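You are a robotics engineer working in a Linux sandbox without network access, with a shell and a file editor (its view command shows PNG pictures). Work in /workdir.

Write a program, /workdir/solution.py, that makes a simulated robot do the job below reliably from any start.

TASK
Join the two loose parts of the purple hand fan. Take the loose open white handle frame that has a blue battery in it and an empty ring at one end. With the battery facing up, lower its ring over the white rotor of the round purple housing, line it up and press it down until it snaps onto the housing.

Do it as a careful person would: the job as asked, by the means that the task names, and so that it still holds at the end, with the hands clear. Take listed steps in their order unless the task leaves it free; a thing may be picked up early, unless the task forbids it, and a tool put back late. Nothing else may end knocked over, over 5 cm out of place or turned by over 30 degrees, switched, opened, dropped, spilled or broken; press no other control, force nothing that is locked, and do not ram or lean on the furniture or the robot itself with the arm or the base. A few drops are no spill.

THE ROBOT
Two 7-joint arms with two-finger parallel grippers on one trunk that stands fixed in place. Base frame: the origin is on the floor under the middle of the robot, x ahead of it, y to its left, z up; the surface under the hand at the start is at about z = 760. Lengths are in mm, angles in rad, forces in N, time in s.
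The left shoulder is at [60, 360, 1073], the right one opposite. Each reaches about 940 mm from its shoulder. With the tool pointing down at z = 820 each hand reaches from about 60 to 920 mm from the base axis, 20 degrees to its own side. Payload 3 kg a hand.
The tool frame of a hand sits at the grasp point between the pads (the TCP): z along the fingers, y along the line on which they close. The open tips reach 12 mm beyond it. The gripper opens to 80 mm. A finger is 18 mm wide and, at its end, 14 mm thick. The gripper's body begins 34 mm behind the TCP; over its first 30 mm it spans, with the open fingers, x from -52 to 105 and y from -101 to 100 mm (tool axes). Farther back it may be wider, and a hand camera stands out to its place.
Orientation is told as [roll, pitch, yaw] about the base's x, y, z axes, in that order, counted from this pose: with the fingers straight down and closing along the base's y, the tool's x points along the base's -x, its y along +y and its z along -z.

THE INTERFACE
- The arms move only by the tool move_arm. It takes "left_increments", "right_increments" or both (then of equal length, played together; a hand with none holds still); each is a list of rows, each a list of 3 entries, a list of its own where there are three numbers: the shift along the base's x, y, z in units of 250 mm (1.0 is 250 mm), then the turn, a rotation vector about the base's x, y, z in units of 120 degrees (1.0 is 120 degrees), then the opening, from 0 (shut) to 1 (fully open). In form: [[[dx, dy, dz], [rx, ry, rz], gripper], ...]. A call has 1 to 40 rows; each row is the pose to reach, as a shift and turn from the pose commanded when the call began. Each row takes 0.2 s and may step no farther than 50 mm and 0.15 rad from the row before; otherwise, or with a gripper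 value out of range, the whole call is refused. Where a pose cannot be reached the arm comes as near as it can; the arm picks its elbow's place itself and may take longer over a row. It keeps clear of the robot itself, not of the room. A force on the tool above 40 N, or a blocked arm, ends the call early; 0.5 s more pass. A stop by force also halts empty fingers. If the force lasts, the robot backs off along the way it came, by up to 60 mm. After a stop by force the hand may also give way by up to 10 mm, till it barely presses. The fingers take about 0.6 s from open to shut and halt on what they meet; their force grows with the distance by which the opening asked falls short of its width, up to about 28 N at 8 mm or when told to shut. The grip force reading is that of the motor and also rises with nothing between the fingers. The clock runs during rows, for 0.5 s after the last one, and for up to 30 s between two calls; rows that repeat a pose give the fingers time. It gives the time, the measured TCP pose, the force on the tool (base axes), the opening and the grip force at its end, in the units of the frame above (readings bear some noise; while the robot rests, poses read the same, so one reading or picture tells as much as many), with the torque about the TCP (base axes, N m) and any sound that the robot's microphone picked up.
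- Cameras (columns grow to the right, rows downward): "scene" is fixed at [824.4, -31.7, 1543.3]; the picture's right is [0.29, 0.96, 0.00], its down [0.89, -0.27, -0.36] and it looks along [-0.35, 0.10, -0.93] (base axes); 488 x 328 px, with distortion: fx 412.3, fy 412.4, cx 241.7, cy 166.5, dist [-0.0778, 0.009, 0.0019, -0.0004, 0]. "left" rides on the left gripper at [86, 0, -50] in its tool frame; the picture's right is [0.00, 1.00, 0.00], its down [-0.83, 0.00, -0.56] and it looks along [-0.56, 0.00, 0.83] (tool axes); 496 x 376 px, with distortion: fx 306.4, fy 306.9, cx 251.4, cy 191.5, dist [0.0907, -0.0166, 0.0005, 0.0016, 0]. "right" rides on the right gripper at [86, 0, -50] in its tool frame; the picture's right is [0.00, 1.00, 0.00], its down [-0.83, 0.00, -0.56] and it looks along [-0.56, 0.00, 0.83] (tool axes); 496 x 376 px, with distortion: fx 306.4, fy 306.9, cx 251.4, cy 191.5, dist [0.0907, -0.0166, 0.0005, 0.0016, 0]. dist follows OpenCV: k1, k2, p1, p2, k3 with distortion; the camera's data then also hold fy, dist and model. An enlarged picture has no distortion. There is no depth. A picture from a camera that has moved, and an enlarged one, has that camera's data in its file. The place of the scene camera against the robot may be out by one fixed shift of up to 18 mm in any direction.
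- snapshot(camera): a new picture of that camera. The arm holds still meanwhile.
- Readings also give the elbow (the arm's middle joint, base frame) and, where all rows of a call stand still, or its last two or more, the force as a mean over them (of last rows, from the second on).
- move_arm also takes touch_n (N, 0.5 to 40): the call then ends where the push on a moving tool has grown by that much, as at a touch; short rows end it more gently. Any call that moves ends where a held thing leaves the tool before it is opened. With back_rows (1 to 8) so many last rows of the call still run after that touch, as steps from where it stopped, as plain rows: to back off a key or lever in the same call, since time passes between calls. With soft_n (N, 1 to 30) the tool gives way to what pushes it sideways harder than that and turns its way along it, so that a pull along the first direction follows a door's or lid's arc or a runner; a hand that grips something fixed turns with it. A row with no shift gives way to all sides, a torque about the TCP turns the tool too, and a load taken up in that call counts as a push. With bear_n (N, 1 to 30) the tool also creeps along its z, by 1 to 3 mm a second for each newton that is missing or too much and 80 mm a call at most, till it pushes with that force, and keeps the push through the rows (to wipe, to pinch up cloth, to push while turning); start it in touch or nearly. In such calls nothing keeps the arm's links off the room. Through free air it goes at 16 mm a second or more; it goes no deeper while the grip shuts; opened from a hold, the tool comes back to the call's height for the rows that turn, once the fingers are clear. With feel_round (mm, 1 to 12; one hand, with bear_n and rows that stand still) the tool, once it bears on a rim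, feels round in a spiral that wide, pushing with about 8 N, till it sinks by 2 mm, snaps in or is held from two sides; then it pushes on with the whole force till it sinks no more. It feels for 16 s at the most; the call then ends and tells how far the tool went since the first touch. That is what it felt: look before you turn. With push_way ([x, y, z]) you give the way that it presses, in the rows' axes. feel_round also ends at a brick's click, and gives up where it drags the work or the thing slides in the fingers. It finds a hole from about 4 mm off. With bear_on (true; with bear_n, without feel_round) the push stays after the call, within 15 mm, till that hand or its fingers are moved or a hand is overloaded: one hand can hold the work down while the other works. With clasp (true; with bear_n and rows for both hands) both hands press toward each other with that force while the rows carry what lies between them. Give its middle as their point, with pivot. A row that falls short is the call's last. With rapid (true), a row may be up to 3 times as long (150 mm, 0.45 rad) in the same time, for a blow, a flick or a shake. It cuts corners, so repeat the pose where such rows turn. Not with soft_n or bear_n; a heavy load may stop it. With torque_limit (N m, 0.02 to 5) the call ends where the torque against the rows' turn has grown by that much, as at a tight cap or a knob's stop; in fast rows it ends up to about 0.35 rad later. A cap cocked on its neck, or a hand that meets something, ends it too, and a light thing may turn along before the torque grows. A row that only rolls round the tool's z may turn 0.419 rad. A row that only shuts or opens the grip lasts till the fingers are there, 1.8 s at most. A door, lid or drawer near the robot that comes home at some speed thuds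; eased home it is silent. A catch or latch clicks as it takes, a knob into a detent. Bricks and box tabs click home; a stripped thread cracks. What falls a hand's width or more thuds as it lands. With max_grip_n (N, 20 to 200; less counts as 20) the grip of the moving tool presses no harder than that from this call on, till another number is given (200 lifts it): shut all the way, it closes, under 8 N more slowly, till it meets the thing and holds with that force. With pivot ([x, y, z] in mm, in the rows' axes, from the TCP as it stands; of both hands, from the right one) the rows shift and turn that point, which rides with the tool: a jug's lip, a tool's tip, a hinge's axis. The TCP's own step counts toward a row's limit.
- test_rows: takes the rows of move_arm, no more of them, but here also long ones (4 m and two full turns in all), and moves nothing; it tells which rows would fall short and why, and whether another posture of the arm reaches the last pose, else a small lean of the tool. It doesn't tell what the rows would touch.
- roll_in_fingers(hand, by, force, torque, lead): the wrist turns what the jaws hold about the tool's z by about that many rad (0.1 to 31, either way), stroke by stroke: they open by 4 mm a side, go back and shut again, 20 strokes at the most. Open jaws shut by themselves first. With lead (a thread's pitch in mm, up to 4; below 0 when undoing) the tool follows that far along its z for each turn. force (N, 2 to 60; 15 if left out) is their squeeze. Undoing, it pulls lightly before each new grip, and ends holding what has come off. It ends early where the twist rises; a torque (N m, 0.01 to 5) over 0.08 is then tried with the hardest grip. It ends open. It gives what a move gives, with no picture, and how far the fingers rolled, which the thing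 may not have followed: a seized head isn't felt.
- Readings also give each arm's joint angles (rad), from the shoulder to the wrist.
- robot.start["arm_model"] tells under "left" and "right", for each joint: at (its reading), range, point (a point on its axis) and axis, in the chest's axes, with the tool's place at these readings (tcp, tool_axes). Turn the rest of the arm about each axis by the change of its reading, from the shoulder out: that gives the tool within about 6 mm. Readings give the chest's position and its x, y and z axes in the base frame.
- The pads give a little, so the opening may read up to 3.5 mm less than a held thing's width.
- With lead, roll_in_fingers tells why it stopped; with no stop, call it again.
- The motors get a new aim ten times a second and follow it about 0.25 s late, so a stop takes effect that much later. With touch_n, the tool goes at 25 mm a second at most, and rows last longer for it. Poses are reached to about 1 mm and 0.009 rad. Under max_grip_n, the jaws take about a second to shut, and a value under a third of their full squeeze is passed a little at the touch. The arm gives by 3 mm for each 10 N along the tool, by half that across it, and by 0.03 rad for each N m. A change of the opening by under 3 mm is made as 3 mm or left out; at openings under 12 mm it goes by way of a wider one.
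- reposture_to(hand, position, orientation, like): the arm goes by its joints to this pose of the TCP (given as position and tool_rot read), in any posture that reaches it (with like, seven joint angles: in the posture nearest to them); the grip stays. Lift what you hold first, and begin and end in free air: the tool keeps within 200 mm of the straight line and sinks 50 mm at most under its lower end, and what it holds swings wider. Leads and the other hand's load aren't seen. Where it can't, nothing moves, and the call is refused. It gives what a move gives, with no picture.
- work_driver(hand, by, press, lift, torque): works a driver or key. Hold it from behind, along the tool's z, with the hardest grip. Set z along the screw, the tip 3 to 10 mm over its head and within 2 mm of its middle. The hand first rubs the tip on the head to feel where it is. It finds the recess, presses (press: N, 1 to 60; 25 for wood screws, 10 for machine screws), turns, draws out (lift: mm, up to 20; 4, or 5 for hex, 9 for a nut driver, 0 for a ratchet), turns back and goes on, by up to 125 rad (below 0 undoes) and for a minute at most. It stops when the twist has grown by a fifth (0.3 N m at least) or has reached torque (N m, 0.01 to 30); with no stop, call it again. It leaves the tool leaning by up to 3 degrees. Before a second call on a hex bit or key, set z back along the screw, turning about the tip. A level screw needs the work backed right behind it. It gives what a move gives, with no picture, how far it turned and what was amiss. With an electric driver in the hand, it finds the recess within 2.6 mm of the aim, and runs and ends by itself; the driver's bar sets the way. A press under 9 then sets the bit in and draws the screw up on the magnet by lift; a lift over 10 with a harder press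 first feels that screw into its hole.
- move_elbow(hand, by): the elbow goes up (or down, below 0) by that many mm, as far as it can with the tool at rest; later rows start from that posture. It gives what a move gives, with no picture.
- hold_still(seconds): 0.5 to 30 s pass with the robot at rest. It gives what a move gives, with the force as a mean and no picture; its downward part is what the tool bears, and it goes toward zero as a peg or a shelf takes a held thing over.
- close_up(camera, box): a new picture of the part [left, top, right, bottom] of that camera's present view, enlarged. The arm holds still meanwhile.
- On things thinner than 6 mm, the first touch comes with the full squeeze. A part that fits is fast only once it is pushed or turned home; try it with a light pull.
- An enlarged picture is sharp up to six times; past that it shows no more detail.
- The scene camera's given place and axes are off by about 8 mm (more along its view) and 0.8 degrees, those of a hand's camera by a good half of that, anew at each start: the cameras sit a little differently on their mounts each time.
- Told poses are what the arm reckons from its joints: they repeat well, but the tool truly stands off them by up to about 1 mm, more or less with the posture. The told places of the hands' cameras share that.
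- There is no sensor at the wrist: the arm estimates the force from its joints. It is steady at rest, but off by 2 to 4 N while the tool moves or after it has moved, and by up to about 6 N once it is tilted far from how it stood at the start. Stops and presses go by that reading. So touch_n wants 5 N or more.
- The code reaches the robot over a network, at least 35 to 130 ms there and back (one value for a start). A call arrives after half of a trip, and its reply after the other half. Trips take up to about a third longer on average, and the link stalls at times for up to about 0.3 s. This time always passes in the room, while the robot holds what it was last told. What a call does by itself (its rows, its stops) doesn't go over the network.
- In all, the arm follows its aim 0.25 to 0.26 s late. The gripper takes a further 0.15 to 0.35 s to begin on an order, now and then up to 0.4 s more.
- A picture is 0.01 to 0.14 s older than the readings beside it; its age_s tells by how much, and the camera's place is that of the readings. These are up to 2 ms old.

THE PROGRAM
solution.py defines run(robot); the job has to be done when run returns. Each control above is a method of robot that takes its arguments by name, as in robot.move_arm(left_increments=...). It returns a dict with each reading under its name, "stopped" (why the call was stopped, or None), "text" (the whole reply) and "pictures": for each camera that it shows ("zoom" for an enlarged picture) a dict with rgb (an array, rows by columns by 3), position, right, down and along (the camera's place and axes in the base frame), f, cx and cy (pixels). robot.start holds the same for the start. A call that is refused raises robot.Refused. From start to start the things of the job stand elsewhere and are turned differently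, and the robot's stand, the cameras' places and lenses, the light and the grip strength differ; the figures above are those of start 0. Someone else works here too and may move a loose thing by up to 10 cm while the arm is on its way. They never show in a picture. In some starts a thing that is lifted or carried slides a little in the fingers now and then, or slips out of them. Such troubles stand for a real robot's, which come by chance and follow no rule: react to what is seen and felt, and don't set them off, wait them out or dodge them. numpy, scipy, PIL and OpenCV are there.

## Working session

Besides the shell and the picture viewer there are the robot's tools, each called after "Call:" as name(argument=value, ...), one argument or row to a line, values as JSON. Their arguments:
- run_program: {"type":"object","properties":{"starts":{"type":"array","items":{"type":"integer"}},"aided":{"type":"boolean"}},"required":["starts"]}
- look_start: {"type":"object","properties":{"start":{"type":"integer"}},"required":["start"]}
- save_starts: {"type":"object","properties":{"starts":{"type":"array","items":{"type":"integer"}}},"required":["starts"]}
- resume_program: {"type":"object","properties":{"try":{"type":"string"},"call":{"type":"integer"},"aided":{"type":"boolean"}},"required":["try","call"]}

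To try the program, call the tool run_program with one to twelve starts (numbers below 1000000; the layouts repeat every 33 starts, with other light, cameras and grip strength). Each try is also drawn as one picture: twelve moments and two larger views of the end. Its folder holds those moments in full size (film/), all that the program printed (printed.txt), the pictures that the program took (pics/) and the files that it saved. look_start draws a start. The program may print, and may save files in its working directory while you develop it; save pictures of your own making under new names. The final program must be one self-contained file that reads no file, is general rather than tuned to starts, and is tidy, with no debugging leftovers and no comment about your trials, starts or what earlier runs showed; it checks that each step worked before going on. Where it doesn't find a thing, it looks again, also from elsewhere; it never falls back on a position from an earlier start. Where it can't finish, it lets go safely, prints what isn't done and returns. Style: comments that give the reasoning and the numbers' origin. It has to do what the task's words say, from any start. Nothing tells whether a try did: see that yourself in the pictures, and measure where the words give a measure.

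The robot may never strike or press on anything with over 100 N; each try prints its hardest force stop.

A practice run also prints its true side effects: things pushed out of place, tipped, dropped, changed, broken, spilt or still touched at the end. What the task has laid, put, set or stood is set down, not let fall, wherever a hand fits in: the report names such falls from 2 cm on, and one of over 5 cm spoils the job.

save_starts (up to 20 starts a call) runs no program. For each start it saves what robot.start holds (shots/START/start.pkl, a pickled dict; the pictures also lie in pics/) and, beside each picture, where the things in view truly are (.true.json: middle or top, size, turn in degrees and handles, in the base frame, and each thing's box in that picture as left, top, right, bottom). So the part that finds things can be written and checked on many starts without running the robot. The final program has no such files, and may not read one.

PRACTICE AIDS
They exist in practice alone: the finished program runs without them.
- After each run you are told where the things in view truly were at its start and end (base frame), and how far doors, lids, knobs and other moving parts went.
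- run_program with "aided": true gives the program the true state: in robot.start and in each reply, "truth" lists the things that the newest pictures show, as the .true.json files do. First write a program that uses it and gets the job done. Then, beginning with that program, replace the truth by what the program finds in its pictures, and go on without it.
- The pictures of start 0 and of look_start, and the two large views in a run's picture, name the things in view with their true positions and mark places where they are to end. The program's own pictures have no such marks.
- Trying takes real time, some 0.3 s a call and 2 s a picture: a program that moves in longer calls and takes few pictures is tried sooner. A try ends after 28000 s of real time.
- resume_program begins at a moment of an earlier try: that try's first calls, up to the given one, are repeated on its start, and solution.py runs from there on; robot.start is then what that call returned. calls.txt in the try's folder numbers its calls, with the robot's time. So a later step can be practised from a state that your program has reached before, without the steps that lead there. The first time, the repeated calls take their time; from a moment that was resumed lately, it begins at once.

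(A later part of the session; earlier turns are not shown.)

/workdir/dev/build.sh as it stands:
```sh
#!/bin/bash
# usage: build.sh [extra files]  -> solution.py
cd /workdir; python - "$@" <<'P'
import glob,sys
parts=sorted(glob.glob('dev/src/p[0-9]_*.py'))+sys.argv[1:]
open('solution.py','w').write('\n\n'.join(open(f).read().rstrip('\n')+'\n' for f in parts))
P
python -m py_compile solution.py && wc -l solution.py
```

View /workdir/runs/065_start155/film.png

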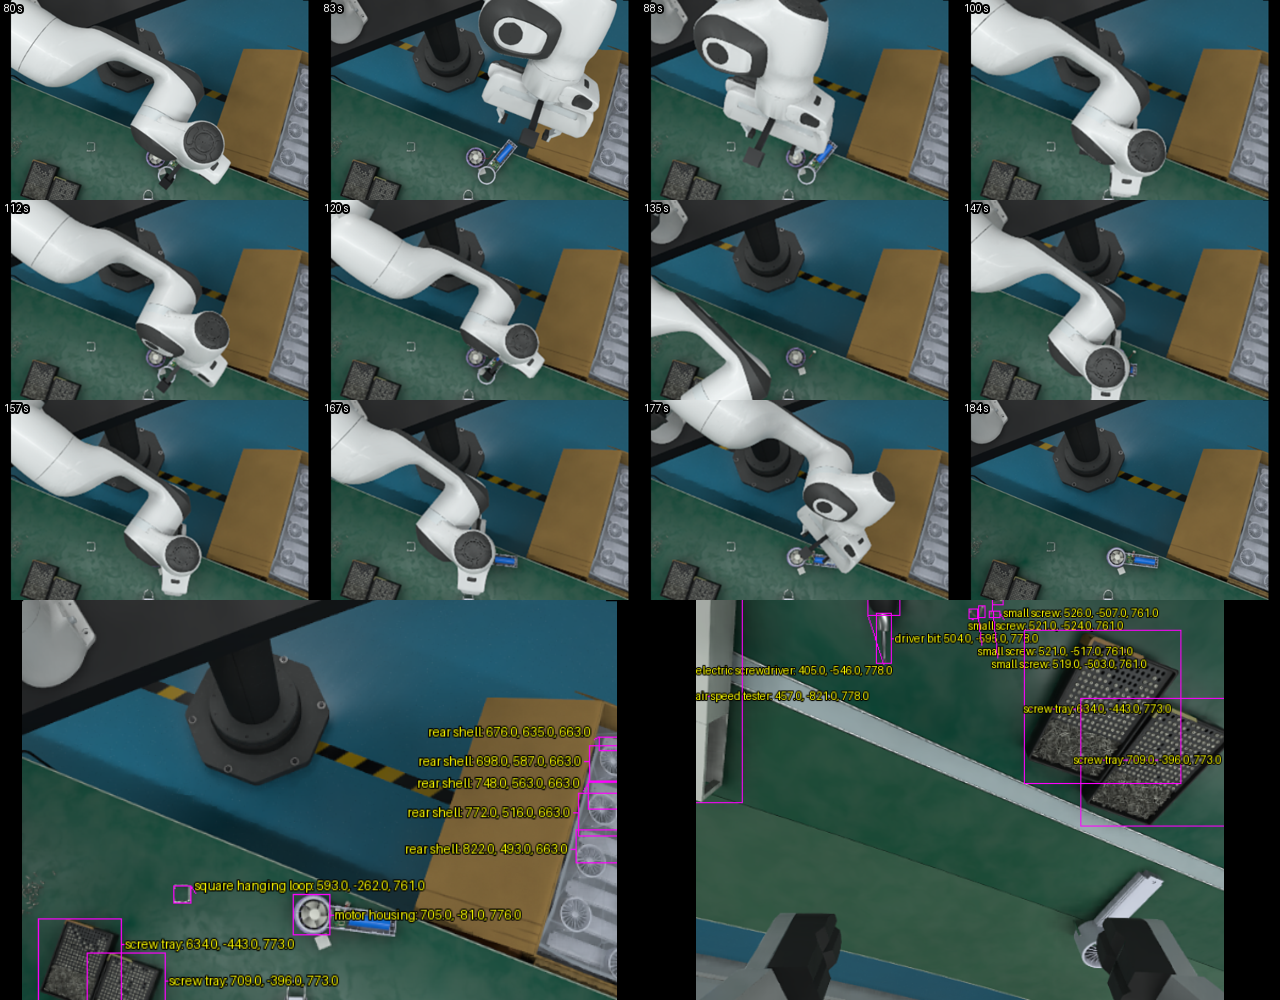

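```bash
cd /workdir && grep -n "PLAN\|REST\|Trouble\|left the tool\|snap" runs/065_start155/log.txt | cut -c1-170; cat runs/065_start155/printed.txt; dev/build.sh && cp solution.py dev/final_candidate_4.py && diff dev/final_candidate_3.py solution.py; python -m pyflakes solution.py 2>&1 | head; awk 'length>120' solution.py | wc -l
```

```text
16:  PLAN (12.0, 'right', 0, np.False_, None) room 0
18:  REST (array([ 770.04, -334.73,  759.98,    0.  ,    0.  ,   58.  ]), 'right', 0, 98)
35:  PLAN (0.0, 'right', 0, np.True_, None) room 0
67:     move r 20 [704.58 -81.18 782.02] [60.08  0.  ] err [ 1.02  0.18 19.98] F [-1.6, 1.9, 3.6] gap 46.2 q3 0.188 q7 -0.532 stopped in row 15 (right hand): the force on
The frame is snapped onto the housing.
1726 solution.py
24c24,25
< LEAD_MIDDLE = (45, -10, 0)        # and the motor's plug on a longer one here
---
> LEAD_MIDDLE = (45, 10, 0)         # the motor's lead leaves by the notch and bends aside to its plug
> LEAD = np.concatenate([np.linspace([30, 0, 0], [42, 0, 0], 5), np.linspace([42, 0, 0], [56, 24, 0], 10)])
963c964
<     """The motor's plug is dragged like the middle of its lead, and must stay within 50 mm of its place."""
---
>     """The motor's plug goes three quarters as far as the middle of its lead, and must stay within 50 mm."""
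965c966
<     return 6 + 5 * abs(angle) + 85 * (abs(angle) > MOST_SWING) + abs(slide) / 10 + 3 * max(drag - 34, 0)
---
>     return 6 + 5 * abs(angle) + 85 * (abs(angle) > MOST_SWING) + abs(slide) / 10 + 3 * max(drag - 38, 0)
1000c1001,1004
<         return self.hand_cost(hold.arm, holding(frame, hold), NARROW, self.in_things_or_housing)
---
>         # A finger that pinches the lead against the handle drags the housing and rolls the plug over.
>         u, v, _ = place(inverse(frame), place(self.housing, LEAD)).T
>         pinches = ((abs(u - hold.at) < 13) & (abs(v) < NARROW / 2 + 9)).any()
>         return self.hand_cost(hold.arm, holding(frame, hold), NARROW, self.in_things_or_housing) + 2 * DETOUR * pinches
1122a1127
>             free &= np.linalg.norm(points - place(self.housing, LEAD[-1]), axis=2).min(1) > 12
python3.13: No module named pyflakes
0
```

Call:
run_program(
  starts=[231,232,233,234,235,236,237,238,239,240,241,221],
)

```text
start 231: the program ran to its end; ended at 138 s after 59 calls; force stops 0; side effects: none; picture: runs/066_start231/film.png
truly, at the start (base frame, mm): motor housing middle [682.0, -66.0, 773.0], turned 59.0 degrees; square hanging loop middle [593.0, -262.0, 761.0], turned 159.0 degrees; small screw middle [479.0, -450.0, 761.0], turned 16.0 degrees; screw tray middle [634.0, -443.0, 773.0], turned -129.0 degrees; small screw middle [486.0, -473.0, 761.0], turned 36.0 degrees; small screw middle [494.0, -477.0, 761.0], turned -109.0 degrees; screw tray middle [709.0, -396.0, 773.0], turned -131.0 degrees; battery cell middle [733.0, 3.0, 772.0], turned -135.0 degrees; fan rotor middle [682.0, -66.0, 793.0], turned to 0.0 degrees (shut 0.0, open 360.0); cooling plate middle [682.0, -111.0, 762.0], turned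 -7.0 degrees; handle frame middle [757.0, -22.0, 771.0], turned -135.0 degrees; fan button middle [755.0, -44.0, 768.0], slid to -0.0 (shut 0.0, open 1.0); motor lead middle [721.0, -80.0, 775.0]; motor plug middle [743.0, -74.0, 763.0], turned 47.0 degrees; round hanging loop middle [800.0, -148.0, 769.0], turned -115.0 degrees; long carton flap middle [664.0, 336.0, 648.0], turned to 215.6 degrees (shut 0.0, open 180.0)
truly, at the end (base frame, mm): motor housing middle [674.0, -67.0, 776.0], turned 76.0 degrees; driver bit middle [503.0, -595.0, 778.0], turned to 0.0 degrees (shut 0.0, open 360.0); small screw middle [521.0, -524.0, 761.0], turned -149.0 degrees; small screw middle [526.0, -507.0, 761.0], turned -124.0 degrees; screw tray middle [634.0, -443.0, 773.0], turned -129.0 degrees; electric screwdriver middle [405.0, -546.0, 778.0], turned -116.0 degrees; screw tray middle [709.0, -396.0, 773.0], turned -131.0 degrees; air speed tester middle [456.0, -821.0, 778.0], turned -135.0 degrees; rear shell middle [698.0, 587.0, 663.0], turned 135.0 degrees; rear shell middle [676.0, 635.0, 663.0], turned -45.0 degrees; square hanging loop middle [593.0, -262.0, 761.0], turned 159.0 degrees; rear shell middle [772.0, 516.0, 663.0], turned 135.0 degrees; rear shell middle [748.0, 563.0, 663.0], turned -45.0 degrees; rear shell middle [822.0, 493.0, 663.0], turned -45.0 degrees; long carton flap middle [664.0, 336.0, 648.0], turned to 215.6 degrees (shut 0.0, open 180.0)
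truly, parts that move: fan rotor turns from 0 (shut) to 360 (open) degrees: 0 at the start, 0 to 0.4 on the way, 0.4 at the end; fan button slides from 0 (shut) to 1 (open) mm: -0 at the start, -0 to -0 on the way, -0 at the end; long carton flap turns from 0 (shut) to 180 (open) degrees: 215.6 at the start, 215.6 to 215.6 on the way, 215.6 at the end; driver bit turns from 0 (shut) to 360 (open) degrees: 0 at the start, 0 to 0 on the way, 0 at the end
The frame is snapped onto the housing.

start 232: the program ran to its end; ended at 325 s after 165 calls; force stops 0; side effects: none; picture: runs/066_start232/film.png
truly, at the start (base frame, mm): motor housing middle [830.0, -251.0, 773.0], turned 176.0 degrees; small screw middle [515.0, -414.0, 761.0], turned 16.0 degrees; small screw middle [521.0, -438.0, 761.0], turned 36.0 degrees; small screw middle [529.0, -442.0, 761.0], turned -109.0 degrees; small screw middle [525.0, -444.0, 761.0], turned -123.0 degrees; small screw middle [536.0, -452.0, 761.0], turned 28.0 degrees; small screw middle [530.0, -451.0, 761.0], turned 71.0 degrees; small screw middle [523.0, -453.0, 761.0], turned 50.0 degrees; small screw middle [552.0, -456.0, 761.0], turned -94.0 degrees; small screw middle [505.0, -445.0, 761.0], turned -159.0 degrees; small screw middle [518.0, -451.0, 761.0], turned -118.0 degrees; small screw middle [544.0, -457.0, 761.0], turned -67.0 degrees; small screw middle [537.0, -458.0, 761.0], turned 142.0 degrees; small screw middle [527.0, -458.0, 761.0], turned -23.0 degrees; small screw middle [538.0, -464.0, 761.0], turned -6.0 degrees; small screw middle [527.0, -463.0, 761.0], turned 150.0 degrees
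truly, at the end (base frame, mm): motor housing middle [823.0, -263.0, 776.0], turned -168.0 degrees; driver bit middle [539.0, -559.0, 778.0], turned to 0.0 degrees (shut 0.0, open 360.0); small screw middle [556.0, -489.0, 761.0], turned -149.0 degrees; small screw middle [556.0, -482.0, 761.0], turned 141.0 degrees; small screw middle [562.0, -472.0, 761.0], turned -124.0 degrees; small screw middle [554.0, -468.0, 761.0], turned 91.0 degrees; small screw middle [545.0, -469.0, 761.0], turned 81.0 degrees; small screw middle [532.0, -471.0, 761.0], turned -166.0 degrees; small screw middle [538.0, -464.0, 761.0], turned -6.0 degrees; small screw middle [552.0, -456.0, 761.0], turned -94.0 degrees; small screw middle [544.0, -457.0, 761.0], turned -67.0 degrees; small screw middle [537.0, -458.0, 761.0], turned 142.0 degrees; small screw middle [536.0, -452.0, 761.0], turned 28.0 degrees; electric screwdriver middle [440.0, -510.0, 778.0], turned -116.0 degrees; screw tray middle [670.0, -408.0, 773.0], turned -129.0 degrees; air speed tester middle [492.0, -786.0, 778.0], turned -135.0 degrees
truly, parts that move: fan rotor turns from 0 (shut) to 360 (open) degrees: 0 at the start, 0 to 0 on the way, 0 at the end; fan rotor turns from 0 (shut) to 360 (open) degrees: -0 at the start, -0 to -0 on the way, -0 at the end; fan button slides from 0 (shut) to 1 (open) mm: -0 at the start, -0 to -0 on the way, -0 at the end; fan rotor turns from 0 (shut) to 360 (open) degrees: 0 at the start, 0 to 0 on the way, 0 at the end; fan rotor turns from 0 (shut) to 360 (open) degrees: -0 at the start, -0 to -0 on the way, -0 at the end; fan rotor turns from 0 (shut) to 360 (open) degrees: 0.1 at the start, 0.1 to 0.1 on the way, 0.1 at the end; fan rotor turns from 0 (shut) to 360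 (open) degrees: 0.1 at the start, -80.3 to 0.1 on the way, -80.1 at the end; long carton flap turns from 0 (shut) to 180 (open) degrees: 215.6 at the start, 215.6 to 215.6 on the way, 215.6 at the end
Trouble: the right arm was stopped: stopped in row 11 (right hand): the held thing left the tool; the commanded pose is now the measured one.
Trouble: the right arm was stopped: stopped in row 4 (right hand): the held thing left the tool; the commanded pose is now the measured one.
The frame is snapped onto the housing.

start 233: the program ran to its end; ended at 186 s after 82 calls; force stops 0; side effects: none; picture: runs/066_start233/film.png
truly, at the start (base frame, mm): motor housing middle [595.0, -325.0, 773.0], turned 68.0 degrees; fan rotor middle [595.0, -325.0, 793.0], turned to 0.0 degrees (shut 0.0, open 360.0); motor lead middle [635.0, -332.0, 775.0]; driver lever middle [448.0, -515.0, 802.0], turned to -0.0 degrees (shut 0.0, open 7.0); cooling plate middle [602.0, -370.0, 762.0], turned 2.0 degrees; small screw middle [518.0, -451.0, 761.0], turned -118.0 degrees; small screw middle [504.0, -459.0, 761.0], turned 36.0 degrees; small screw middle [515.0, -471.0, 761.0], turned -162.0 degrees; motor plug middle [656.0, -323.0, 763.0], turned 56.0 degrees; electric screwdriver middle [440.0, -510.0, 778.0], turned -116.0 degrees; screw tray middle [670.0, -408.0, 773.0], turned -129.0 degrees; driver bit middle [539.0, -559.0, 778.0], turned to 0.0 degrees (shut 0.0, open 360.0); square hanging loop middle [629.0, -226.0, 761.0], turned 159.0 degrees; battery cell middle [768.0, 38.0, 772.0], turned -135.0 degrees; screw tray middle [745.0, -360.0, 773.0], turned -131.0 degrees; handle frame middle [793.0, 14.0, 771.0], turned -135.0 degrees
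truly, at the end (base frame, mm): motor housing middle [579.0, -291.0, 776.0], turned 91.0 degrees; driver bit middle [539.0, -559.0, 778.0], turned to 0.0 degrees (shut 0.0, open 360.0); driver lever middle [448.0, -515.0, 802.0], turned to -0.0 degrees (shut 0.0, open 7.0); small screw middle [556.0, -489.0, 761.0], turned -149.0 degrees; small screw middle [556.0, -482.0, 761.0], turned 141.0 degrees; small screw middle [561.0, -472.0, 761.0], turned -124.0 degrees; small screw middle [554.0, -468.0, 761.0], turned 91.0 degrees; small screw middle [545.0, -469.0, 761.0], turned 81.0 degrees; small screw middle [552.0, -456.0, 761.0], turned -94.0 degrees; small screw middle [544.0, -457.0, 761.0], turned -67.0 degrees; electric screwdriver middle [440.0, -510.0, 778.0], turned -116.0 degrees; screw tray middle [670.0, -408.0, 773.0], turned -129.0 degrees; air speed tester middle [492.0, -786.0, 778.0], turned -135.0 degrees; cooling plate middle [595.0, -332.0, 762.0], turned 8.0 degrees; fan rotor middle [581.0, -291.0, 796.0], turned to 0.2 degrees (shut 0.0, open 360.0); cooling plate lead middle [594.0, -319.0, 767.0]
truly, parts that move: fan rotor turns from 0 (shut) to 360 (open) degrees: 0 at the start, -0.2 to 0.3 on the way, 0.2 at the end; driver lever turns from 0 (shut) to 7 (open) degrees: -0 at the start, -0 to -0 on the way, -0 at the end; driver bit turns from 0 (shut) to 360 (open) degrees: 0 at the start, 0 to 0 on the way, 0 at the end; direction slide slides from 0 (shut) to 6 (open) mm: 0 at the start, 0 to 0 on the way, 0 at the end; long carton flap turns from 0 (shut) to 180 (open) degrees: 215.6 at the start, 215.6 to 215.6 on the way, 215.6 at the end; fan rotor turns from 0 (shut) to 360 (open) degrees: 0 at the start, 0 to 0 on the way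, 0 at the end; fan rotor turns from 0 (shut) to 360 (open) degrees: -0 at the start, -0 to -0 on the way, -0 at the end; fan button slides from 0 (shut) to 1 (open) mm: -0 at the start, -0 to -0 on the way, -0 at the end
The frame is snapped onto the housing.

start 234: the program ran to its end; ended at 168 s after 67 calls; force stops 0; side effects: none; picture: runs/066_start234/film.png
truly, at the start (base frame, mm): motor housing middle [780.0, -91.0, 773.0], turned 135.0 degrees; square hanging loop middle [664.0, -262.0, 761.0], turned 159.0 degrees; screw tray middle [705.0, -443.0, 773.0], turned -129.0 degrees; small screw middle [557.0, -473.0, 761.0], turned 36.0 degrees; screw tray middle [780.0, -396.0, 773.0], turned -131.0 degrees; small screw middle [565.0, -477.0, 761.0], turned -109.0 degrees; small screw middle [560.0, -479.0, 761.0], turned -123.0 degrees; small screw middle [571.0, -487.0, 761.0], turned 28.0 degrees; small screw middle [566.0, -487.0, 761.0], turned 71.0 degrees; small screw middle [588.0, -492.0, 761.0], turned -94.0 degrees; small screw middle [579.0, -493.0, 761.0], turned -67.0 degrees; small screw middle [559.0, -488.0, 761.0], turned 50.0 degrees; small screw middle [573.0, -494.0, 761.0], turned 142.0 degrees; small screw middle [590.0, -503.0, 761.0], turned 91.0 degrees; small screw middle [597.0, -507.0, 761.0], turned -124.0 degrees; fan rotor middle [780.0, -91.0, 793.0], turned to 0.0 degrees (shut 0.0, open 360.0)
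truly, at the end (base frame, mm): motor housing middle [781.0, -90.0, 776.0], turned 134.0 degrees; driver lever middle [484.0, -550.0, 802.0], turned to -0.0 degrees (shut 0.0, open 7.0); driver bit middle [574.0, -595.0, 778.0], turned to 0.0 degrees (shut 0.0, open 360.0); small screw middle [591.0, -517.0, 761.0], turned 141.0 degrees; small screw middle [567.0, -507.0, 761.0], turned -166.0 degrees; small screw middle [597.0, -507.0, 761.0], turned -124.0 degrees; small screw middle [559.0, -507.0, 761.0], turned 126.0 degrees; electric screwdriver middle [475.0, -546.0, 778.0], turned -116.0 degrees; small screw middle [574.0, -499.0, 761.0], turned -6.0 degrees; small screw middle [561.0, -501.0, 761.0], turned -26.0 degrees; small screw middle [550.0, -507.0, 761.0], turned -162.0 degrees; small screw middle [563.0, -498.0, 761.0], turned 150.0 degrees; small screw middle [579.0, -493.0, 761.0], turned -67.0 degrees; small screw middle [573.0, -494.0, 761.0], turned 142.0 degrees; small screw middle [562.0, -494.0, 761.0], turned -23.0 degrees; small screw middle [553.0, -497.0, 761.0], turned 115.0 degrees
truly, parts that move: fan rotor turns from 0 (shut) to 360 (open) degrees: 0 at the start, -0.3 to 0 on the way, -0.1 at the end; fan button slides from 0 (shut) to 1 (open) mm: -0 at the start, -0 to -0 on the way, -0 at the end; fan rotor turns from 0 (shut) to 360 (open) degrees: 0 at the start, 0 to 0 on the way, 0 at the end; fan rotor turns from 0 (shut) to 360 (open) degrees: -0 at the start, -0 to -0 on the way, -0 at the end; driver bit turns from 0 (shut) to 360 (open) degrees: 0 at the start, 0 to 0 on the way, 0 at the end; long carton flap turns from 0 (shut) to 180 (open) degrees: 215.6 at the start, 215.6 to 215.6 on the way, 215.6 at the end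; outer carton flap turns from 0 (shut) to 180 (open) degrees: 213.6 at the start, 213.6 to 213.6 on the way, 213.6 at the end; driver lever turns from 0 (shut) to 7 (open) degrees: -0 at the start, -0 to -0 on the way, -0 at the end
The frame is snapped onto the housing.

start 235: the program ran to its end; ended at 158 s after 65 calls; force stops 0; side effects: none; picture: runs/066_start235/film.png
truly, at the start (base frame, mm): motor housing middle [735.0, -70.0, 773.0], turned -91.0 degrees; small screw middle [515.0, -414.0, 761.0], turned 16.0 degrees; square hanging loop middle [629.0, -226.0, 761.0], turned 159.0 degrees; small screw middle [521.0, -438.0, 761.0], turned 36.0 degrees; small screw middle [505.0, -445.0, 761.0], turned -159.0 degrees; small screw middle [529.0, -442.0, 761.0], turned -109.0 degrees; small screw middle [525.0, -444.0, 761.0], turned -123.0 degrees; small screw middle [518.0, -451.0, 761.0], turned -118.0 degrees; small screw middle [530.0, -451.0, 761.0], turned 71.0 degrees; small screw middle [523.0, -453.0, 761.0], turned 50.0 degrees; small screw middle [536.0, -452.0, 761.0], turned 28.0 degrees; small screw middle [504.0, -459.0, 761.0], turned 36.0 degrees; small screw middle [527.0, -458.0, 761.0], turned -23.0 degrees; small screw middle [537.0, -458.0, 761.0], turned 142.0 degrees; small screw middle [518.0, -462.0, 761.0], turned 115.0 degrees; small screw middle [544.0, -457.0, 761.0], turned -67.0 degrees
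truly, at the end (base frame, mm): motor housing middle [743.0, -64.0, 776.0], turned -75.0 degrees; driver bit middle [539.0, -559.0, 778.0], turned to 0.0 degrees (shut 0.0, open 360.0); small screw middle [556.0, -489.0, 761.0], turned -149.0 degrees; small screw middle [556.0, -482.0, 761.0], turned 141.0 degrees; small screw middle [562.0, -472.0, 761.0], turned -124.0 degrees; small screw middle [554.0, -468.0, 761.0], turned 91.0 degrees; small screw middle [545.0, -469.0, 761.0], turned 81.0 degrees; small screw middle [552.0, -456.0, 761.0], turned -94.0 degrees; electric screwdriver middle [440.0, -510.0, 778.0], turned -116.0 degrees; screw tray middle [670.0, -408.0, 773.0], turned -129.0 degrees; air speed tester middle [492.0, -786.0, 778.0], turned -135.0 degrees; vane wheel middle [560.0, -800.0, 783.0], turned to 0.0 degrees (shut 0.0, open 360.0); screw tray middle [745.0, -360.0, 773.0], turned -131.0 degrees; rear shell middle [734.0, 622.0, 663.0], turned 135.0 degrees; rear shell middle [711.0, 671.0, 663.0], turned -45.0 degrees; rear shell middle [807.0, 551.0, 663.0], turned 135.0 degrees
truly, parts that move: fan rotor turns from 0 (shut) to 360 (open) degrees: 0 at the start, 0 to 0 on the way, 0 at the end; fan rotor turns from 0 (shut) to 360 (open) degrees: -0 at the start, -0 to -0 on the way, -0 at the end; fan button slides from 0 (shut) to 1 (open) mm: -0 at the start, -0 to -0 on the way, -0 at the end; long carton flap turns from 0 (shut) to 180 (open) degrees: 215.6 at the start, 215.6 to 215.6 on the way, 215.6 at the end; fan rotor turns from 0 (shut) to 360 (open) degrees: -0 at the start, -0 to -0 on the way, 0 at the end; fan rotor turns from 0 (shut) to 360 (open) degrees: -0 at the start, -0 to -0 on the way, -0 at the end;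 fan rotor turns from 0 (shut) to 360 (open) degrees: 0.1 at the start, 0.1 to 0.1 on the way, 0.1 at the end; outer carton flap turns from 0 (shut) to 180 (open) degrees: 213.6 at the start, 213.6 to 213.6 on the way, 213.6 at the end
The frame is snapped onto the housing.

start 236: the program ran to its end; ended at 157 s after 65 calls; force stops 0; side effects: cooler was pushed out of place; picture: runs/066_start236/film.png
truly, at the start (base frame, mm): motor housing middle [690.0, -170.0, 773.0], turned 32.0 degrees; square hanging loop middle [664.0, -262.0, 761.0], turned 159.0 degrees; cooling plate middle [669.0, -210.0, 762.0], turned -34.0 degrees; fan rotor middle [690.0, -170.0, 793.0], turned to 0.0 degrees (shut 0.0, open 360.0); small screw middle [550.0, -450.0, 761.0], turned 16.0 degrees; motor lead middle [718.0, -200.0, 775.0]; small screw middle [557.0, -473.0, 761.0], turned 36.0 degrees; small screw middle [541.0, -480.0, 761.0], turned -159.0 degrees; small screw middle [564.0, -477.0, 761.0], turned -109.0 degrees; small screw middle [560.0, -479.0, 761.0], turned -123.0 degrees; small screw middle [553.0, -486.0, 761.0], turned -118.0 degrees; small screw middle [559.0, -488.0, 761.0], turned 50.0 degrees; small screw middle [566.0, -487.0, 761.0], turned 71.0 degrees; small screw middle [539.0, -494.0, 761.0], turned 36.0 degrees; small screw middle [571.0, -487.0, 761.0], turned 28.0 degrees; small screw middle [562.0, -494.0, 761.0], turned -23.0 degrees
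truly, at the end (base frame, mm): motor housing middle [692.0, -170.0, 776.0], turned 30.0 degrees; driver lever middle [484.0, -550.0, 802.0], turned to -0.0 degrees (shut 0.0, open 7.0); driver bit middle [574.0, -595.0, 778.0], turned to 0.0 degrees (shut 0.0, open 360.0); small screw middle [567.0, -507.0, 761.0], turned -166.0 degrees; small screw middle [559.0, -507.0, 761.0], turned 126.0 degrees; electric screwdriver middle [475.0, -546.0, 778.0], turned -116.0 degrees; small screw middle [574.0, -499.0, 761.0], turned -6.0 degrees; small screw middle [561.0, -501.0, 761.0], turned -26.0 degrees; small screw middle [550.0, -507.0, 761.0], turned -162.0 degrees; small screw middle [562.0, -498.0, 761.0], turned 150.0 degrees; small screw middle [579.0, -493.0, 761.0], turned -67.0 degrees; small screw middle [573.0, -494.0, 761.0], turned 142.0 degrees; small screw middle [553.0, -498.0, 761.0], turned 115.0 degrees; small screw middle [587.0, -492.0, 761.0], turned -94.0 degrees; small screw middle [571.0, -487.0, 761.0], turned 28.0 degrees; small screw middle [559.0, -488.0, 761.0], turned 50.0 degrees
truly, parts that move: fan rotor turns from 0 (shut) to 360 (open) degrees: 0 at the start, 0 to 1.8 on the way, 1.8 at the end; fan rotor turns from 0 (shut) to 360 (open) degrees: 0 at the start, 0 to 0 on the way, 0 at the end; fan rotor turns from 0 (shut) to 360 (open) degrees: -0 at the start, -0 to -0 on the way, -0 at the end; fan button slides from 0 (shut) to 1 (open) mm: -0 at the start, -0 to -0 on the way, -0 at the end; driver bit turns from 0 (shut) to 360 (open) degrees: 0 at the start, 0 to 0 on the way, 0 at the end; long carton flap turns from 0 (shut) to 180 (open) degrees: 215.6 at the start, 215.6 to 215.6 on the way, 215.6 at the end; outer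 carton flap turns from 0 (shut) to 180 (open) degrees: 213.6 at the start, 213.6 to 213.6 on the way, 213.6 at the end; fan rotor turns from 0 (shut) to 360 (open) degrees: 0 at the start, 0 to 0 on the way, 0 at the end
The frame is snapped onto the housing.

start 237: the program ran to its end; ended at 553 s after 296 calls; force stops 0; side effects: none; picture: runs/066_start237/film.png
truly, at the start (base frame, mm): motor housing middle [723.0, -104.0, 773.0], turned 73.0 degrees; square hanging loop middle [593.0, -262.0, 761.0], turned 159.0 degrees; battery cell middle [733.0, 3.0, 772.0], turned -135.0 degrees; screw tray middle [634.0, -443.0, 773.0], turned -129.0 degrees; screw tray middle [709.0, -396.0, 773.0], turned -131.0 degrees; handle frame middle [757.0, -22.0, 771.0], turned -135.0 degrees; small screw middle [517.0, -492.0, 761.0], turned -94.0 degrees; small screw middle [509.0, -493.0, 761.0], turned -67.0 degrees; fan rotor middle [723.0, -104.0, 793.0], turned to 0.0 degrees (shut 0.0, open 360.0); small screw middle [519.0, -503.0, 761.0], turned 91.0 degrees; small screw middle [510.0, -504.0, 761.0], turned 81.0 degrees; fan button middle [755.0, -44.0, 768.0], slid to -0.0 (shut 0.0, open 1.0); small screw middle [526.0, -507.0, 761.0], turned -124.0 degrees; cooling plate middle [734.0, -148.0, 762.0], turned 7.0 degrees; small screw middle [521.0, -517.0, 761.0], turned 141.0 degrees; small screw middle [521.0, -524.0, 761.0], turned -149.0 degrees
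truly, at the end (base frame, mm): motor housing middle [716.0, -93.0, 773.0], turned 82.0 degrees; driver bit middle [504.0, -595.0, 778.0], turned to 0.0 degrees (shut 0.0, open 360.0); small screw middle [521.0, -524.0, 761.0], turned -149.0 degrees; small screw middle [521.0, -517.0, 761.0], turned 141.0 degrees; small screw middle [526.0, -507.0, 761.0], turned -124.0 degrees; small screw middle [519.0, -503.0, 761.0], turned 91.0 degrees; driver lever middle [413.0, -550.0, 802.0], turned to -0.0 degrees (shut 0.0, open 7.0); screw tray middle [634.0, -443.0, 773.0], turned -129.0 degrees; electric screwdriver middle [405.0, -546.0, 778.0], turned -116.0 degrees; screw tray middle [709.0, -396.0, 773.0], turned -131.0 degrees; air speed tester middle [457.0, -821.0, 778.0], turned -135.0 degrees; rear shell middle [263.0, -650.0, 793.0], turned -131.0 degrees; square hanging loop middle [593.0, -262.0, 761.0], turned 159.0 degrees; rear shell middle [772.0, 516.0, 663.0], turned 135.0 degrees; rear shell middle [748.0, 563.0, 663.0], turned -45.0 degrees; handle frame middle [263.0, -650.0, 781.0], turned -131.0 degrees
truly, parts that move: fan rotor turns from 0 (shut) to 360 (open) degrees: 0 at the start, -82.2 to 0 on the way, -82.2 at the end; fan button slides from 0 (shut) to 1 (open) mm: -0 at the start, -0 to -0 on the way, -0 at the end; driver lever turns from 0 (shut) to 7 (open) degrees: -0 at the start, -0 to -0 on the way, -0 at the end; fan rotor turns from 0 (shut) to 360 (open) degrees: 0 at the start, 0 to 0 on the way, 0 at the end; fan rotor turns from 0 (shut) to 360 (open) degrees: -0 at the start, -0 to -0 on the way, -0 at the end; fan rotor turns from 0 (shut) to 360 (open) degrees: -82.2 at the start, -82.2 to -82.2 on the way, -82.2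 at the end; driver bit turns from 0 (shut) to 360 (open) degrees: 0 at the start, 0 to 0 on the way, 0 at the end; long carton flap turns from 0 (shut) to 180 (open) degrees: 215.6 at the start, 215.6 to 215.6 on the way, 215.6 at the end
Trouble: the right arm was stopped: stopped in row 15 (right hand): the held thing left the tool; the commanded pose is now the measured one.
Trouble: a part moved between two pictures.
Trouble: a part moved between two pictures.
Trouble: a part moved between two pictures.
Trouble: a part moved between two pictures.
Trouble: a part moved between two pictures.
Trouble: a part moved between two pictures.
Trouble: a part moved between two pictures.
Trouble: a part moved between two pictures.
Trouble: a part moved between two pictures.
Trouble: a part moved between two pictures.
Trouble: a part moved between two pictures.
Trouble: a part moved between two pictures.
Trouble: a part moved between two pictures.
Trouble: a part moved between two pictures.
Trouble: a part moved between two pictures.
Trouble: a part moved between two pictures.
Trouble: a part moved between two pictures.
Trouble: a part moved between two pictures.
Trouble: a part moved between two pictures.
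Not done: the frame is not snapped onto the housing.

start 238: the program ran to its end; ended at 179 s after 65 calls; force stops 0; side effects: none; picture: runs/066_start238/film.png
truly, at the start (base frame, mm): motor housing middle [572.0, -194.0, 773.0], turned -41.0 degrees; fan rotor middle [572.0, -194.0, 793.0], turned to -0.0 degrees (shut 0.0, open 360.0); motor lead middle [551.0, -230.0, 775.0]; motor plug middle [554.0, -253.0, 763.0], turned -53.0 degrees; cooling plate middle [527.0, -186.0, 762.0], turned -107.0 degrees; square hanging loop middle [629.0, -226.0, 761.0], turned 159.0 degrees; battery cell middle [768.0, 38.0, 772.0], turned -135.0 degrees; handle frame middle [793.0, 14.0, 771.0], turned -135.0 degrees; driver lever middle [448.0, -514.0, 802.0], turned to -0.0 degrees (shut 0.0, open 7.0); screw tray middle [670.0, -408.0, 773.0], turned -129.0 degrees; fan button middle [790.0, -8.0, 768.0], slid to -0.0 (shut 0.0, open 1.0); electric screwdriver middle [440.0, -510.0, 778.0], turned -116.0 degrees; screw tray middle [745.0, -360.0, 773.0], turned -131.0 degrees; driver bit middle [539.0, -559.0, 778.0], turned to 0.0 degrees (shut 0.0, open 360.0); round hanging loop middle [835.0, -112.0, 769.0], turned -115.0 degrees
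truly, at the end (base frame, mm): motor housing middle [573.0, -194.0, 776.0], turned -41.0 degrees; driver bit middle [539.0, -559.0, 778.0], turned to 0.0 degrees (shut 0.0, open 360.0); driver lever middle [448.0, -514.0, 802.0], turned to -0.0 degrees (shut 0.0, open 7.0); small screw middle [556.0, -489.0, 761.0], turned -149.0 degrees; small screw middle [556.0, -482.0, 761.0], turned 141.0 degrees; small screw middle [562.0, -472.0, 761.0], turned -124.0 degrees; small screw middle [554.0, -468.0, 761.0], turned 91.0 degrees; small screw middle [545.0, -469.0, 761.0], turned 81.0 degrees; small screw middle [538.0, -464.0, 761.0], turned -6.0 degrees; small screw middle [552.0, -456.0, 761.0], turned -94.0 degrees; small screw middle [544.0, -457.0, 761.0], turned -67.0 degrees; electric screwdriver middle [440.0, -510.0, 778.0], turned -116.0 degrees; screw tray middle [670.0, -408.0, 773.0], turned -129.0 degrees; air speed tester middle [492.0, -786.0, 778.0], turned -135.0 degrees; vane wheel middle [560.0, -800.0, 783.0], turned to 0.0 degrees (shut 0.0, open 360.0); rear shell middle [299.0, -615.0, 793.0], turned -131.0 degrees
truly, parts that move: fan rotor turns from 0 (shut) to 360 (open) degrees: -0 at the start, -0 to 0.2 on the way, 0.2 at the end; driver lever turns from 0 (shut) to 7 (open) degrees: -0 at the start, -0 to -0 on the way, -0 at the end; fan button slides from 0 (shut) to 1 (open) mm: -0 at the start, -0 to -0 on the way, -0 at the end; driver bit turns from 0 (shut) to 360 (open) degrees: 0 at the start, 0 to 0 on the way, 0 at the end; long carton flap turns from 0 (shut) to 180 (open) degrees: 215.6 at the start, 215.6 to 215.6 on the way, 215.6 at the end; direction slide slides from 0 (shut) to 6 (open) mm: 0 at the start, 0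 to 0 on the way, 0 at the end; fan rotor turns from 0 (shut) to 360 (open) degrees: -0 at the start, -0 to -0 on the way, -0 at the end; fan rotor turns from 0 (shut) to 360 (open) degrees: -0 at the start, -0 to -0 on the way, -0 at the end
The frame is snapped onto the housing.

start 239: the program ran to its end; ended at 170 s after 69 calls; force stops 0; side effects: none; picture: runs/066_start239/film.png
truly, at the start (base frame, mm): motor housing middle [844.0, -276.0, 773.0], turned -110.0 degrees; square hanging loop middle [629.0, -226.0, 761.0], turned 159.0 degrees; small screw middle [515.0, -414.0, 761.0], turned 16.0 degrees; small screw middle [521.0, -438.0, 761.0], turned 36.0 degrees; screw tray middle [670.0, -408.0, 773.0], turned -129.0 degrees; small screw middle [529.0, -442.0, 761.0], turned -109.0 degrees; small screw middle [525.0, -444.0, 761.0], turned -123.0 degrees; small screw middle [536.0, -452.0, 761.0], turned 28.0 degrees; small screw middle [530.0, -451.0, 761.0], turned 71.0 degrees; small screw middle [552.0, -456.0, 761.0], turned -94.0 degrees; small screw middle [505.0, -445.0, 761.0], turned -159.0 degrees; small screw middle [523.0, -453.0, 761.0], turned 50.0 degrees; small screw middle [518.0, -451.0, 761.0], turned -118.0 degrees; small screw middle [544.0, -457.0, 761.0], turned -67.0 degrees; small screw middle [537.0, -458.0, 761.0], turned 142.0 degrees; small screw middle [527.0, -458.0, 761.0], turned -23.0 degrees
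truly, at the end (base frame, mm): motor housing middle [845.0, -276.0, 776.0], turned -111.0 degrees; driver bit middle [539.0, -559.0, 778.0], turned to 0.0 degrees (shut 0.0, open 360.0); driver lever middle [448.0, -514.0, 802.0], turned to -0.0 degrees (shut 0.0, open 7.0); small screw middle [556.0, -489.0, 761.0], turned -149.0 degrees; small screw middle [556.0, -482.0, 761.0], turned 141.0 degrees; small screw middle [562.0, -472.0, 761.0], turned -124.0 degrees; small screw middle [554.0, -468.0, 761.0], turned 91.0 degrees; small screw middle [545.0, -469.0, 761.0], turned 81.0 degrees; small screw middle [552.0, -456.0, 761.0], turned -94.0 degrees; electric screwdriver middle [440.0, -510.0, 778.0], turned -116.0 degrees; screw tray middle [670.0, -408.0, 773.0], turned -129.0 degrees; air speed tester middle [492.0, -786.0, 778.0], turned -135.0 degrees; vane wheel middle [560.0, -800.0, 783.0], turned to 0.0 degrees (shut 0.0, open 360.0); screw tray middle [745.0, -360.0, 773.0], turned -131.0 degrees; rear shell middle [807.0, 551.0, 663.0], turned 135.0 degrees; square hanging loop middle [629.0, -226.0, 761.0], turned 159.0 degrees
truly, parts that move: fan rotor turns from 0 (shut) to 360 (open) degrees: 0 at the start, 0 to 0 on the way, 0 at the end; fan rotor turns from 0 (shut) to 360 (open) degrees: -0 at the start, -0 to -0 on the way, -0 at the end; fan button slides from 0 (shut) to 1 (open) mm: -0 at the start, -0 to -0 on the way, -0 at the end; long carton flap turns from 0 (shut) to 180 (open) degrees: 215.6 at the start, 215.6 to 215.6 on the way, 215.6 at the end; fan rotor turns from 0 (shut) to 360 (open) degrees: 0 at the start, 0 to 0.1 on the way, 0.1 at the end; outer carton flap turns from 0 (shut) to 180 (open) degrees: 213.6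 at the start, 213.6 to 213.6 on the way, 213.6 at the end; driver bit turns from 0 (shut) to 360 (open) degrees: 0 at the start, 0 to 0 on the way, 0 at the end; driver lever turns from 0 (shut) to 7 (open) degrees: -0 at the start, -0 to -0 on the way, -0 at the end
The frame is snapped onto the housing.

start 240: the program ran to its end; ended at 91 s after 43 calls; force stops 0; side effects: none; picture: runs/066_start240/film.png
truly, at the start (base frame, mm): motor housing middle [752.0, -226.0, 773.0], turned -175.0 degrees; square hanging loop middle [593.0, -262.0, 761.0], turned 159.0 degrees; small screw middle [479.0, -450.0, 761.0], turned 16.0 degrees; small screw middle [486.0, -473.0, 761.0], turned 36.0 degrees; small screw middle [470.0, -480.0, 761.0], turned -159.0 degrees; small screw middle [494.0, -477.0, 761.0], turned -109.0 degrees; small screw middle [490.0, -479.0, 761.0], turned -123.0 degrees; small screw middle [482.0, -486.0, 761.0], turned -118.0 degrees; small screw middle [495.0, -487.0, 761.0], turned 71.0 degrees; small screw middle [488.0, -488.0, 761.0], turned 50.0 degrees; small screw middle [500.0, -487.0, 761.0], turned 28.0 degrees; small screw middle [491.0, -494.0, 761.0], turned -23.0 degrees; small screw middle [502.0, -494.0, 761.0], turned 142.0 degrees; small screw middle [509.0, -493.0, 761.0], turned -67.0 degrees; small screw middle [492.0, -498.0, 761.0], turned 150.0 degrees; small screw middle [517.0, -492.0, 761.0], turned -94.0 degrees
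truly, at the end (base frame, mm): motor housing middle [753.0, -225.0, 776.0], turned -176.0 degrees; driver bit middle [503.0, -595.0, 778.0], turned to 0.0 degrees (shut 0.0, open 360.0); small screw middle [521.0, -524.0, 761.0], turned -149.0 degrees; small screw middle [526.0, -507.0, 761.0], turned -124.0 degrees; driver lever middle [413.0, -550.0, 802.0], turned to -0.0 degrees (shut 0.0, open 7.0); screw tray middle [634.0, -443.0, 773.0], turned -129.0 degrees; electric screwdriver middle [405.0, -546.0, 778.0], turned -116.0 degrees; screw tray middle [709.0, -396.0, 773.0], turned -131.0 degrees; rear shell middle [698.0, 587.0, 663.0], turned 135.0 degrees; air speed tester middle [456.0, -821.0, 778.0], turned -135.0 degrees; rear shell middle [676.0, 635.0, 663.0], turned -45.0 degrees; square hanging loop middle [593.0, -262.0, 761.0], turned 159.0 degrees; rear shell middle [772.0, 516.0, 663.0], turned 135.0 degrees; rear shell middle [748.0, 563.0, 663.0], turned -45.0 degrees; fan rotor middle [752.0, -223.0, 796.0], turned to -0.0 degrees (shut 0.0, open 360.0); rear shell middle [822.0, 493.0, 663.0], turned -45.0 degrees
truly, parts that move: fan rotor turns from 0 (shut) to 360 (open) degrees: 0 at the start, 0 to 0 on the way, -0 at the end; fan rotor turns from 0 (shut) to 360 (open) degrees: -0 at the start, -0 to -0 on the way, -0 at the end; fan button slides from 0 (shut) to 1 (open) mm: -0 at the start, -0 to -0 on the way, -0 at the end; fan rotor turns from 0 (shut) to 360 (open) degrees: 0 at the start, 0 to 0 on the way, 0 at the end; fan rotor turns from 0 (shut) to 360 (open) degrees: -0 at the start, -0 to -0 on the way, -0 at the end; fan rotor turns from 0 (shut) to 360 (open) degrees: -0 at the start, -0 to -0 on the way, -0 at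 the end; driver bit turns from 0 (shut) to 360 (open) degrees: 0 at the start, 0 to 0 on the way, 0 at the end; driver lever turns from 0 (shut) to 7 (open) degrees: -0 at the start, -0 to -0 on the way, -0 at the end
The frame is snapped onto the housing.

start 241: the program ran to its end; ended at 120 s after 53 calls; force stops 0; side effects: none; picture: runs/066_start241/film.png
truly, at the start (base frame, mm): motor housing middle [650.0, -162.0, 773.0], turned -43.0 degrees; motor lead middle [628.0, -196.0, 775.0]; fan rotor middle [650.0, -162.0, 793.0], turned to 0.0 degrees (shut 0.0, open 360.0); battery cell middle [768.0, 38.0, 772.0], turned -135.0 degrees; motor plug middle [628.0, -220.0, 763.0], turned -57.0 degrees; cooling plate middle [605.0, -152.0, 762.0], turned -109.0 degrees; square hanging loop middle [629.0, -226.0, 761.0], turned 159.0 degrees; handle frame middle [793.0, 14.0, 771.0], turned -135.0 degrees; small screw middle [505.0, -445.0, 761.0], turned -159.0 degrees; direction slide middle [393.0, -487.0, 799.0], slid to 0.0 (shut 0.0, open 6.0); small screw middle [527.0, -458.0, 761.0], turned -23.0 degrees; driver lever middle [448.0, -514.0, 802.0], turned to -0.0 degrees (shut 0.0, open 7.0); long carton flap middle [699.0, 371.0, 648.0], turned to 215.6 degrees (shut 0.0, open 180.0); electric screwdriver middle [440.0, -510.0, 778.0], turned -116.0 degrees; screw tray middle [670.0, -408.0, 773.0], turned -129.0 degrees; outer carton flap middle [707.0, 369.0, 622.0], turned to 213.6 degrees (shut 0.0, open 180.0)
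truly, at the end (base frame, mm): motor housing middle [650.0, -163.0, 776.0], turned -44.0 degrees; driver bit middle [539.0, -559.0, 778.0], turned to 0.0 degrees (shut 0.0, open 360.0); driver lever middle [448.0, -514.0, 802.0], turned to -0.0 degrees (shut 0.0, open 7.0); small screw middle [556.0, -489.0, 761.0], turned -149.0 degrees; small screw middle [556.0, -482.0, 761.0], turned 141.0 degrees; small screw middle [562.0, -472.0, 761.0], turned -124.0 degrees; small screw middle [554.0, -468.0, 761.0], turned 91.0 degrees; small screw middle [545.0, -469.0, 761.0], turned 81.0 degrees; small screw middle [532.0, -471.0, 761.0], turned -166.0 degrees; small screw middle [538.0, -464.0, 761.0], turned -6.0 degrees; small screw middle [552.0, -456.0, 761.0], turned -94.0 degrees; small screw middle [544.0, -457.0, 761.0], turned -67.0 degrees; small screw middle [537.0, -458.0, 761.0], turned 142.0 degrees; small screw middle [536.0, -452.0, 761.0], turned 28.0 degrees; electric screwdriver middle [440.0, -510.0, 778.0], turned -116.0 degrees; direction slide middle [393.0, -487.0, 799.0], slid to 0.0 (shut 0.0, open 6.0)
truly, parts that move: fan rotor turns from 0 (shut) to 360 (open) degrees: 0 at the start, -0.1 to 0 on the way, -0.1 at the end; direction slide slides from 0 (shut) to 6 (open) mm: 0 at the start, 0 to 0 on the way, 0 at the end; driver lever turns from 0 (shut) to 7 (open) degrees: -0 at the start, -0 to -0 on the way, -0 at the end; long carton flap turns from 0 (shut) to 180 (open) degrees: 215.6 at the start, 215.6 to 215.6 on the way, 215.6 at the end; outer carton flap turns from 0 (shut) to 180 (open) degrees: 213.6 at the start, 213.6 to 213.6 on the way, 213.6 at the end; fan button slides from 0 (shut) to 1 (open) mm: -0 at the start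, -0 to -0 on the way, -0 at the end; fan rotor turns from 0 (shut) to 360 (open) degrees: 0 at the start, -0.1 to 0 on the way, -0.1 at the end; fan rotor turns from 0 (shut) to 360 (open) degrees: -0 at the start, -0 to -0 on the way, -0 at the end
The frame is snapped onto the housing.

start 221: the program ran to its end; ended at 94 s after 44 calls; force stops 0; side effects: none; picture: runs/066_start221/film.png
truly, at the start (base frame, mm): motor housing middle [705.0, -83.0, 773.0], turned 151.0 degrees; square hanging loop middle [593.0, -262.0, 761.0], turned 159.0 degrees; small screw middle [479.0, -450.0, 761.0], turned 16.0 degrees; small screw middle [486.0, -473.0, 761.0], turned 36.0 degrees; screw tray middle [634.0, -443.0, 773.0], turned -129.0 degrees; small screw middle [494.0, -477.0, 761.0], turned -109.0 degrees; small screw middle [490.0, -479.0, 761.0], turned -123.0 degrees; small screw middle [495.0, -487.0, 761.0], turned 71.0 degrees; small screw middle [500.0, -487.0, 761.0], turned 28.0 degrees; small screw middle [470.0, -480.0, 761.0], turned -159.0 degrees; small screw middle [488.0, -488.0, 761.0], turned 50.0 degrees; small screw middle [482.0, -486.0, 761.0], turned -118.0 degrees; small screw middle [517.0, -492.0, 761.0], turned -94.0 degrees; battery cell middle [733.0, 3.0, 772.0], turned -135.0 degrees; small screw middle [509.0, -493.0, 761.0], turned -67.0 degrees; small screw middle [502.0, -494.0, 761.0], turned 142.0 degrees
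truly, at the end (base frame, mm): motor housing middle [705.0, -82.0, 776.0], turned 149.0 degrees; driver bit middle [503.0, -595.0, 778.0], turned to 0.0 degrees (shut 0.0, open 360.0); small screw middle [521.0, -524.0, 761.0], turned -149.0 degrees; small screw middle [521.0, -517.0, 761.0], turned 141.0 degrees; small screw middle [526.0, -507.0, 761.0], turned -124.0 degrees; small screw middle [519.0, -503.0, 761.0], turned 91.0 degrees; screw tray middle [634.0, -443.0, 773.0], turned -129.0 degrees; electric screwdriver middle [405.0, -546.0, 778.0], turned -116.0 degrees; screw tray middle [709.0, -396.0, 773.0], turned -131.0 degrees; air speed tester middle [456.0, -821.0, 778.0], turned -135.0 degrees; rear shell middle [698.0, 587.0, 663.0], turned 135.0 degrees; square hanging loop middle [593.0, -262.0, 761.0], turned 159.0 degrees; rear shell middle [772.0, 516.0, 663.0], turned 135.0 degrees; rear shell middle [748.0, 563.0, 663.0], turned -45.0 degrees; rear shell middle [822.0, 493.0, 663.0], turned -45.0 degrees; long carton flap middle [664.0, 336.0, 648.0], turned to 215.6 degrees (shut 0.0, open 180.0)
truly, parts that move: fan rotor turns from 0 (shut) to 360 (open) degrees: 0 at the start, 0 to 0.3 on the way, 0.3 at the end; fan button slides from 0 (shut) to 1 (open) mm: -0 at the start, -0 to -0 on the way, -0 at the end; fan rotor turns from 0 (shut) to 360 (open) degrees: -0 at the start, -0 to -0 on the way, -0 at the end; fan rotor turns from 0 (shut) to 360 (open) degrees: 0.2 at the start, 0.2 to 0.2 on the way, 0.2 at the end; fan rotor turns from 0 (shut) to 360 (open) degrees: 0.2 at the start, 0.2 to 0.2 on the way, 0.2 at the end; long carton flap turns from 0 (shut) to 180 (open) degrees: 215.6 at the start, 215.6 to 215.6 on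 the way, 215.6 at the end; driver bit turns from 0 (shut) to 360 (open) degrees: 0 at the start, 0 to 0 on the way, 0 at the end
The frame is snapped onto the housing.
```

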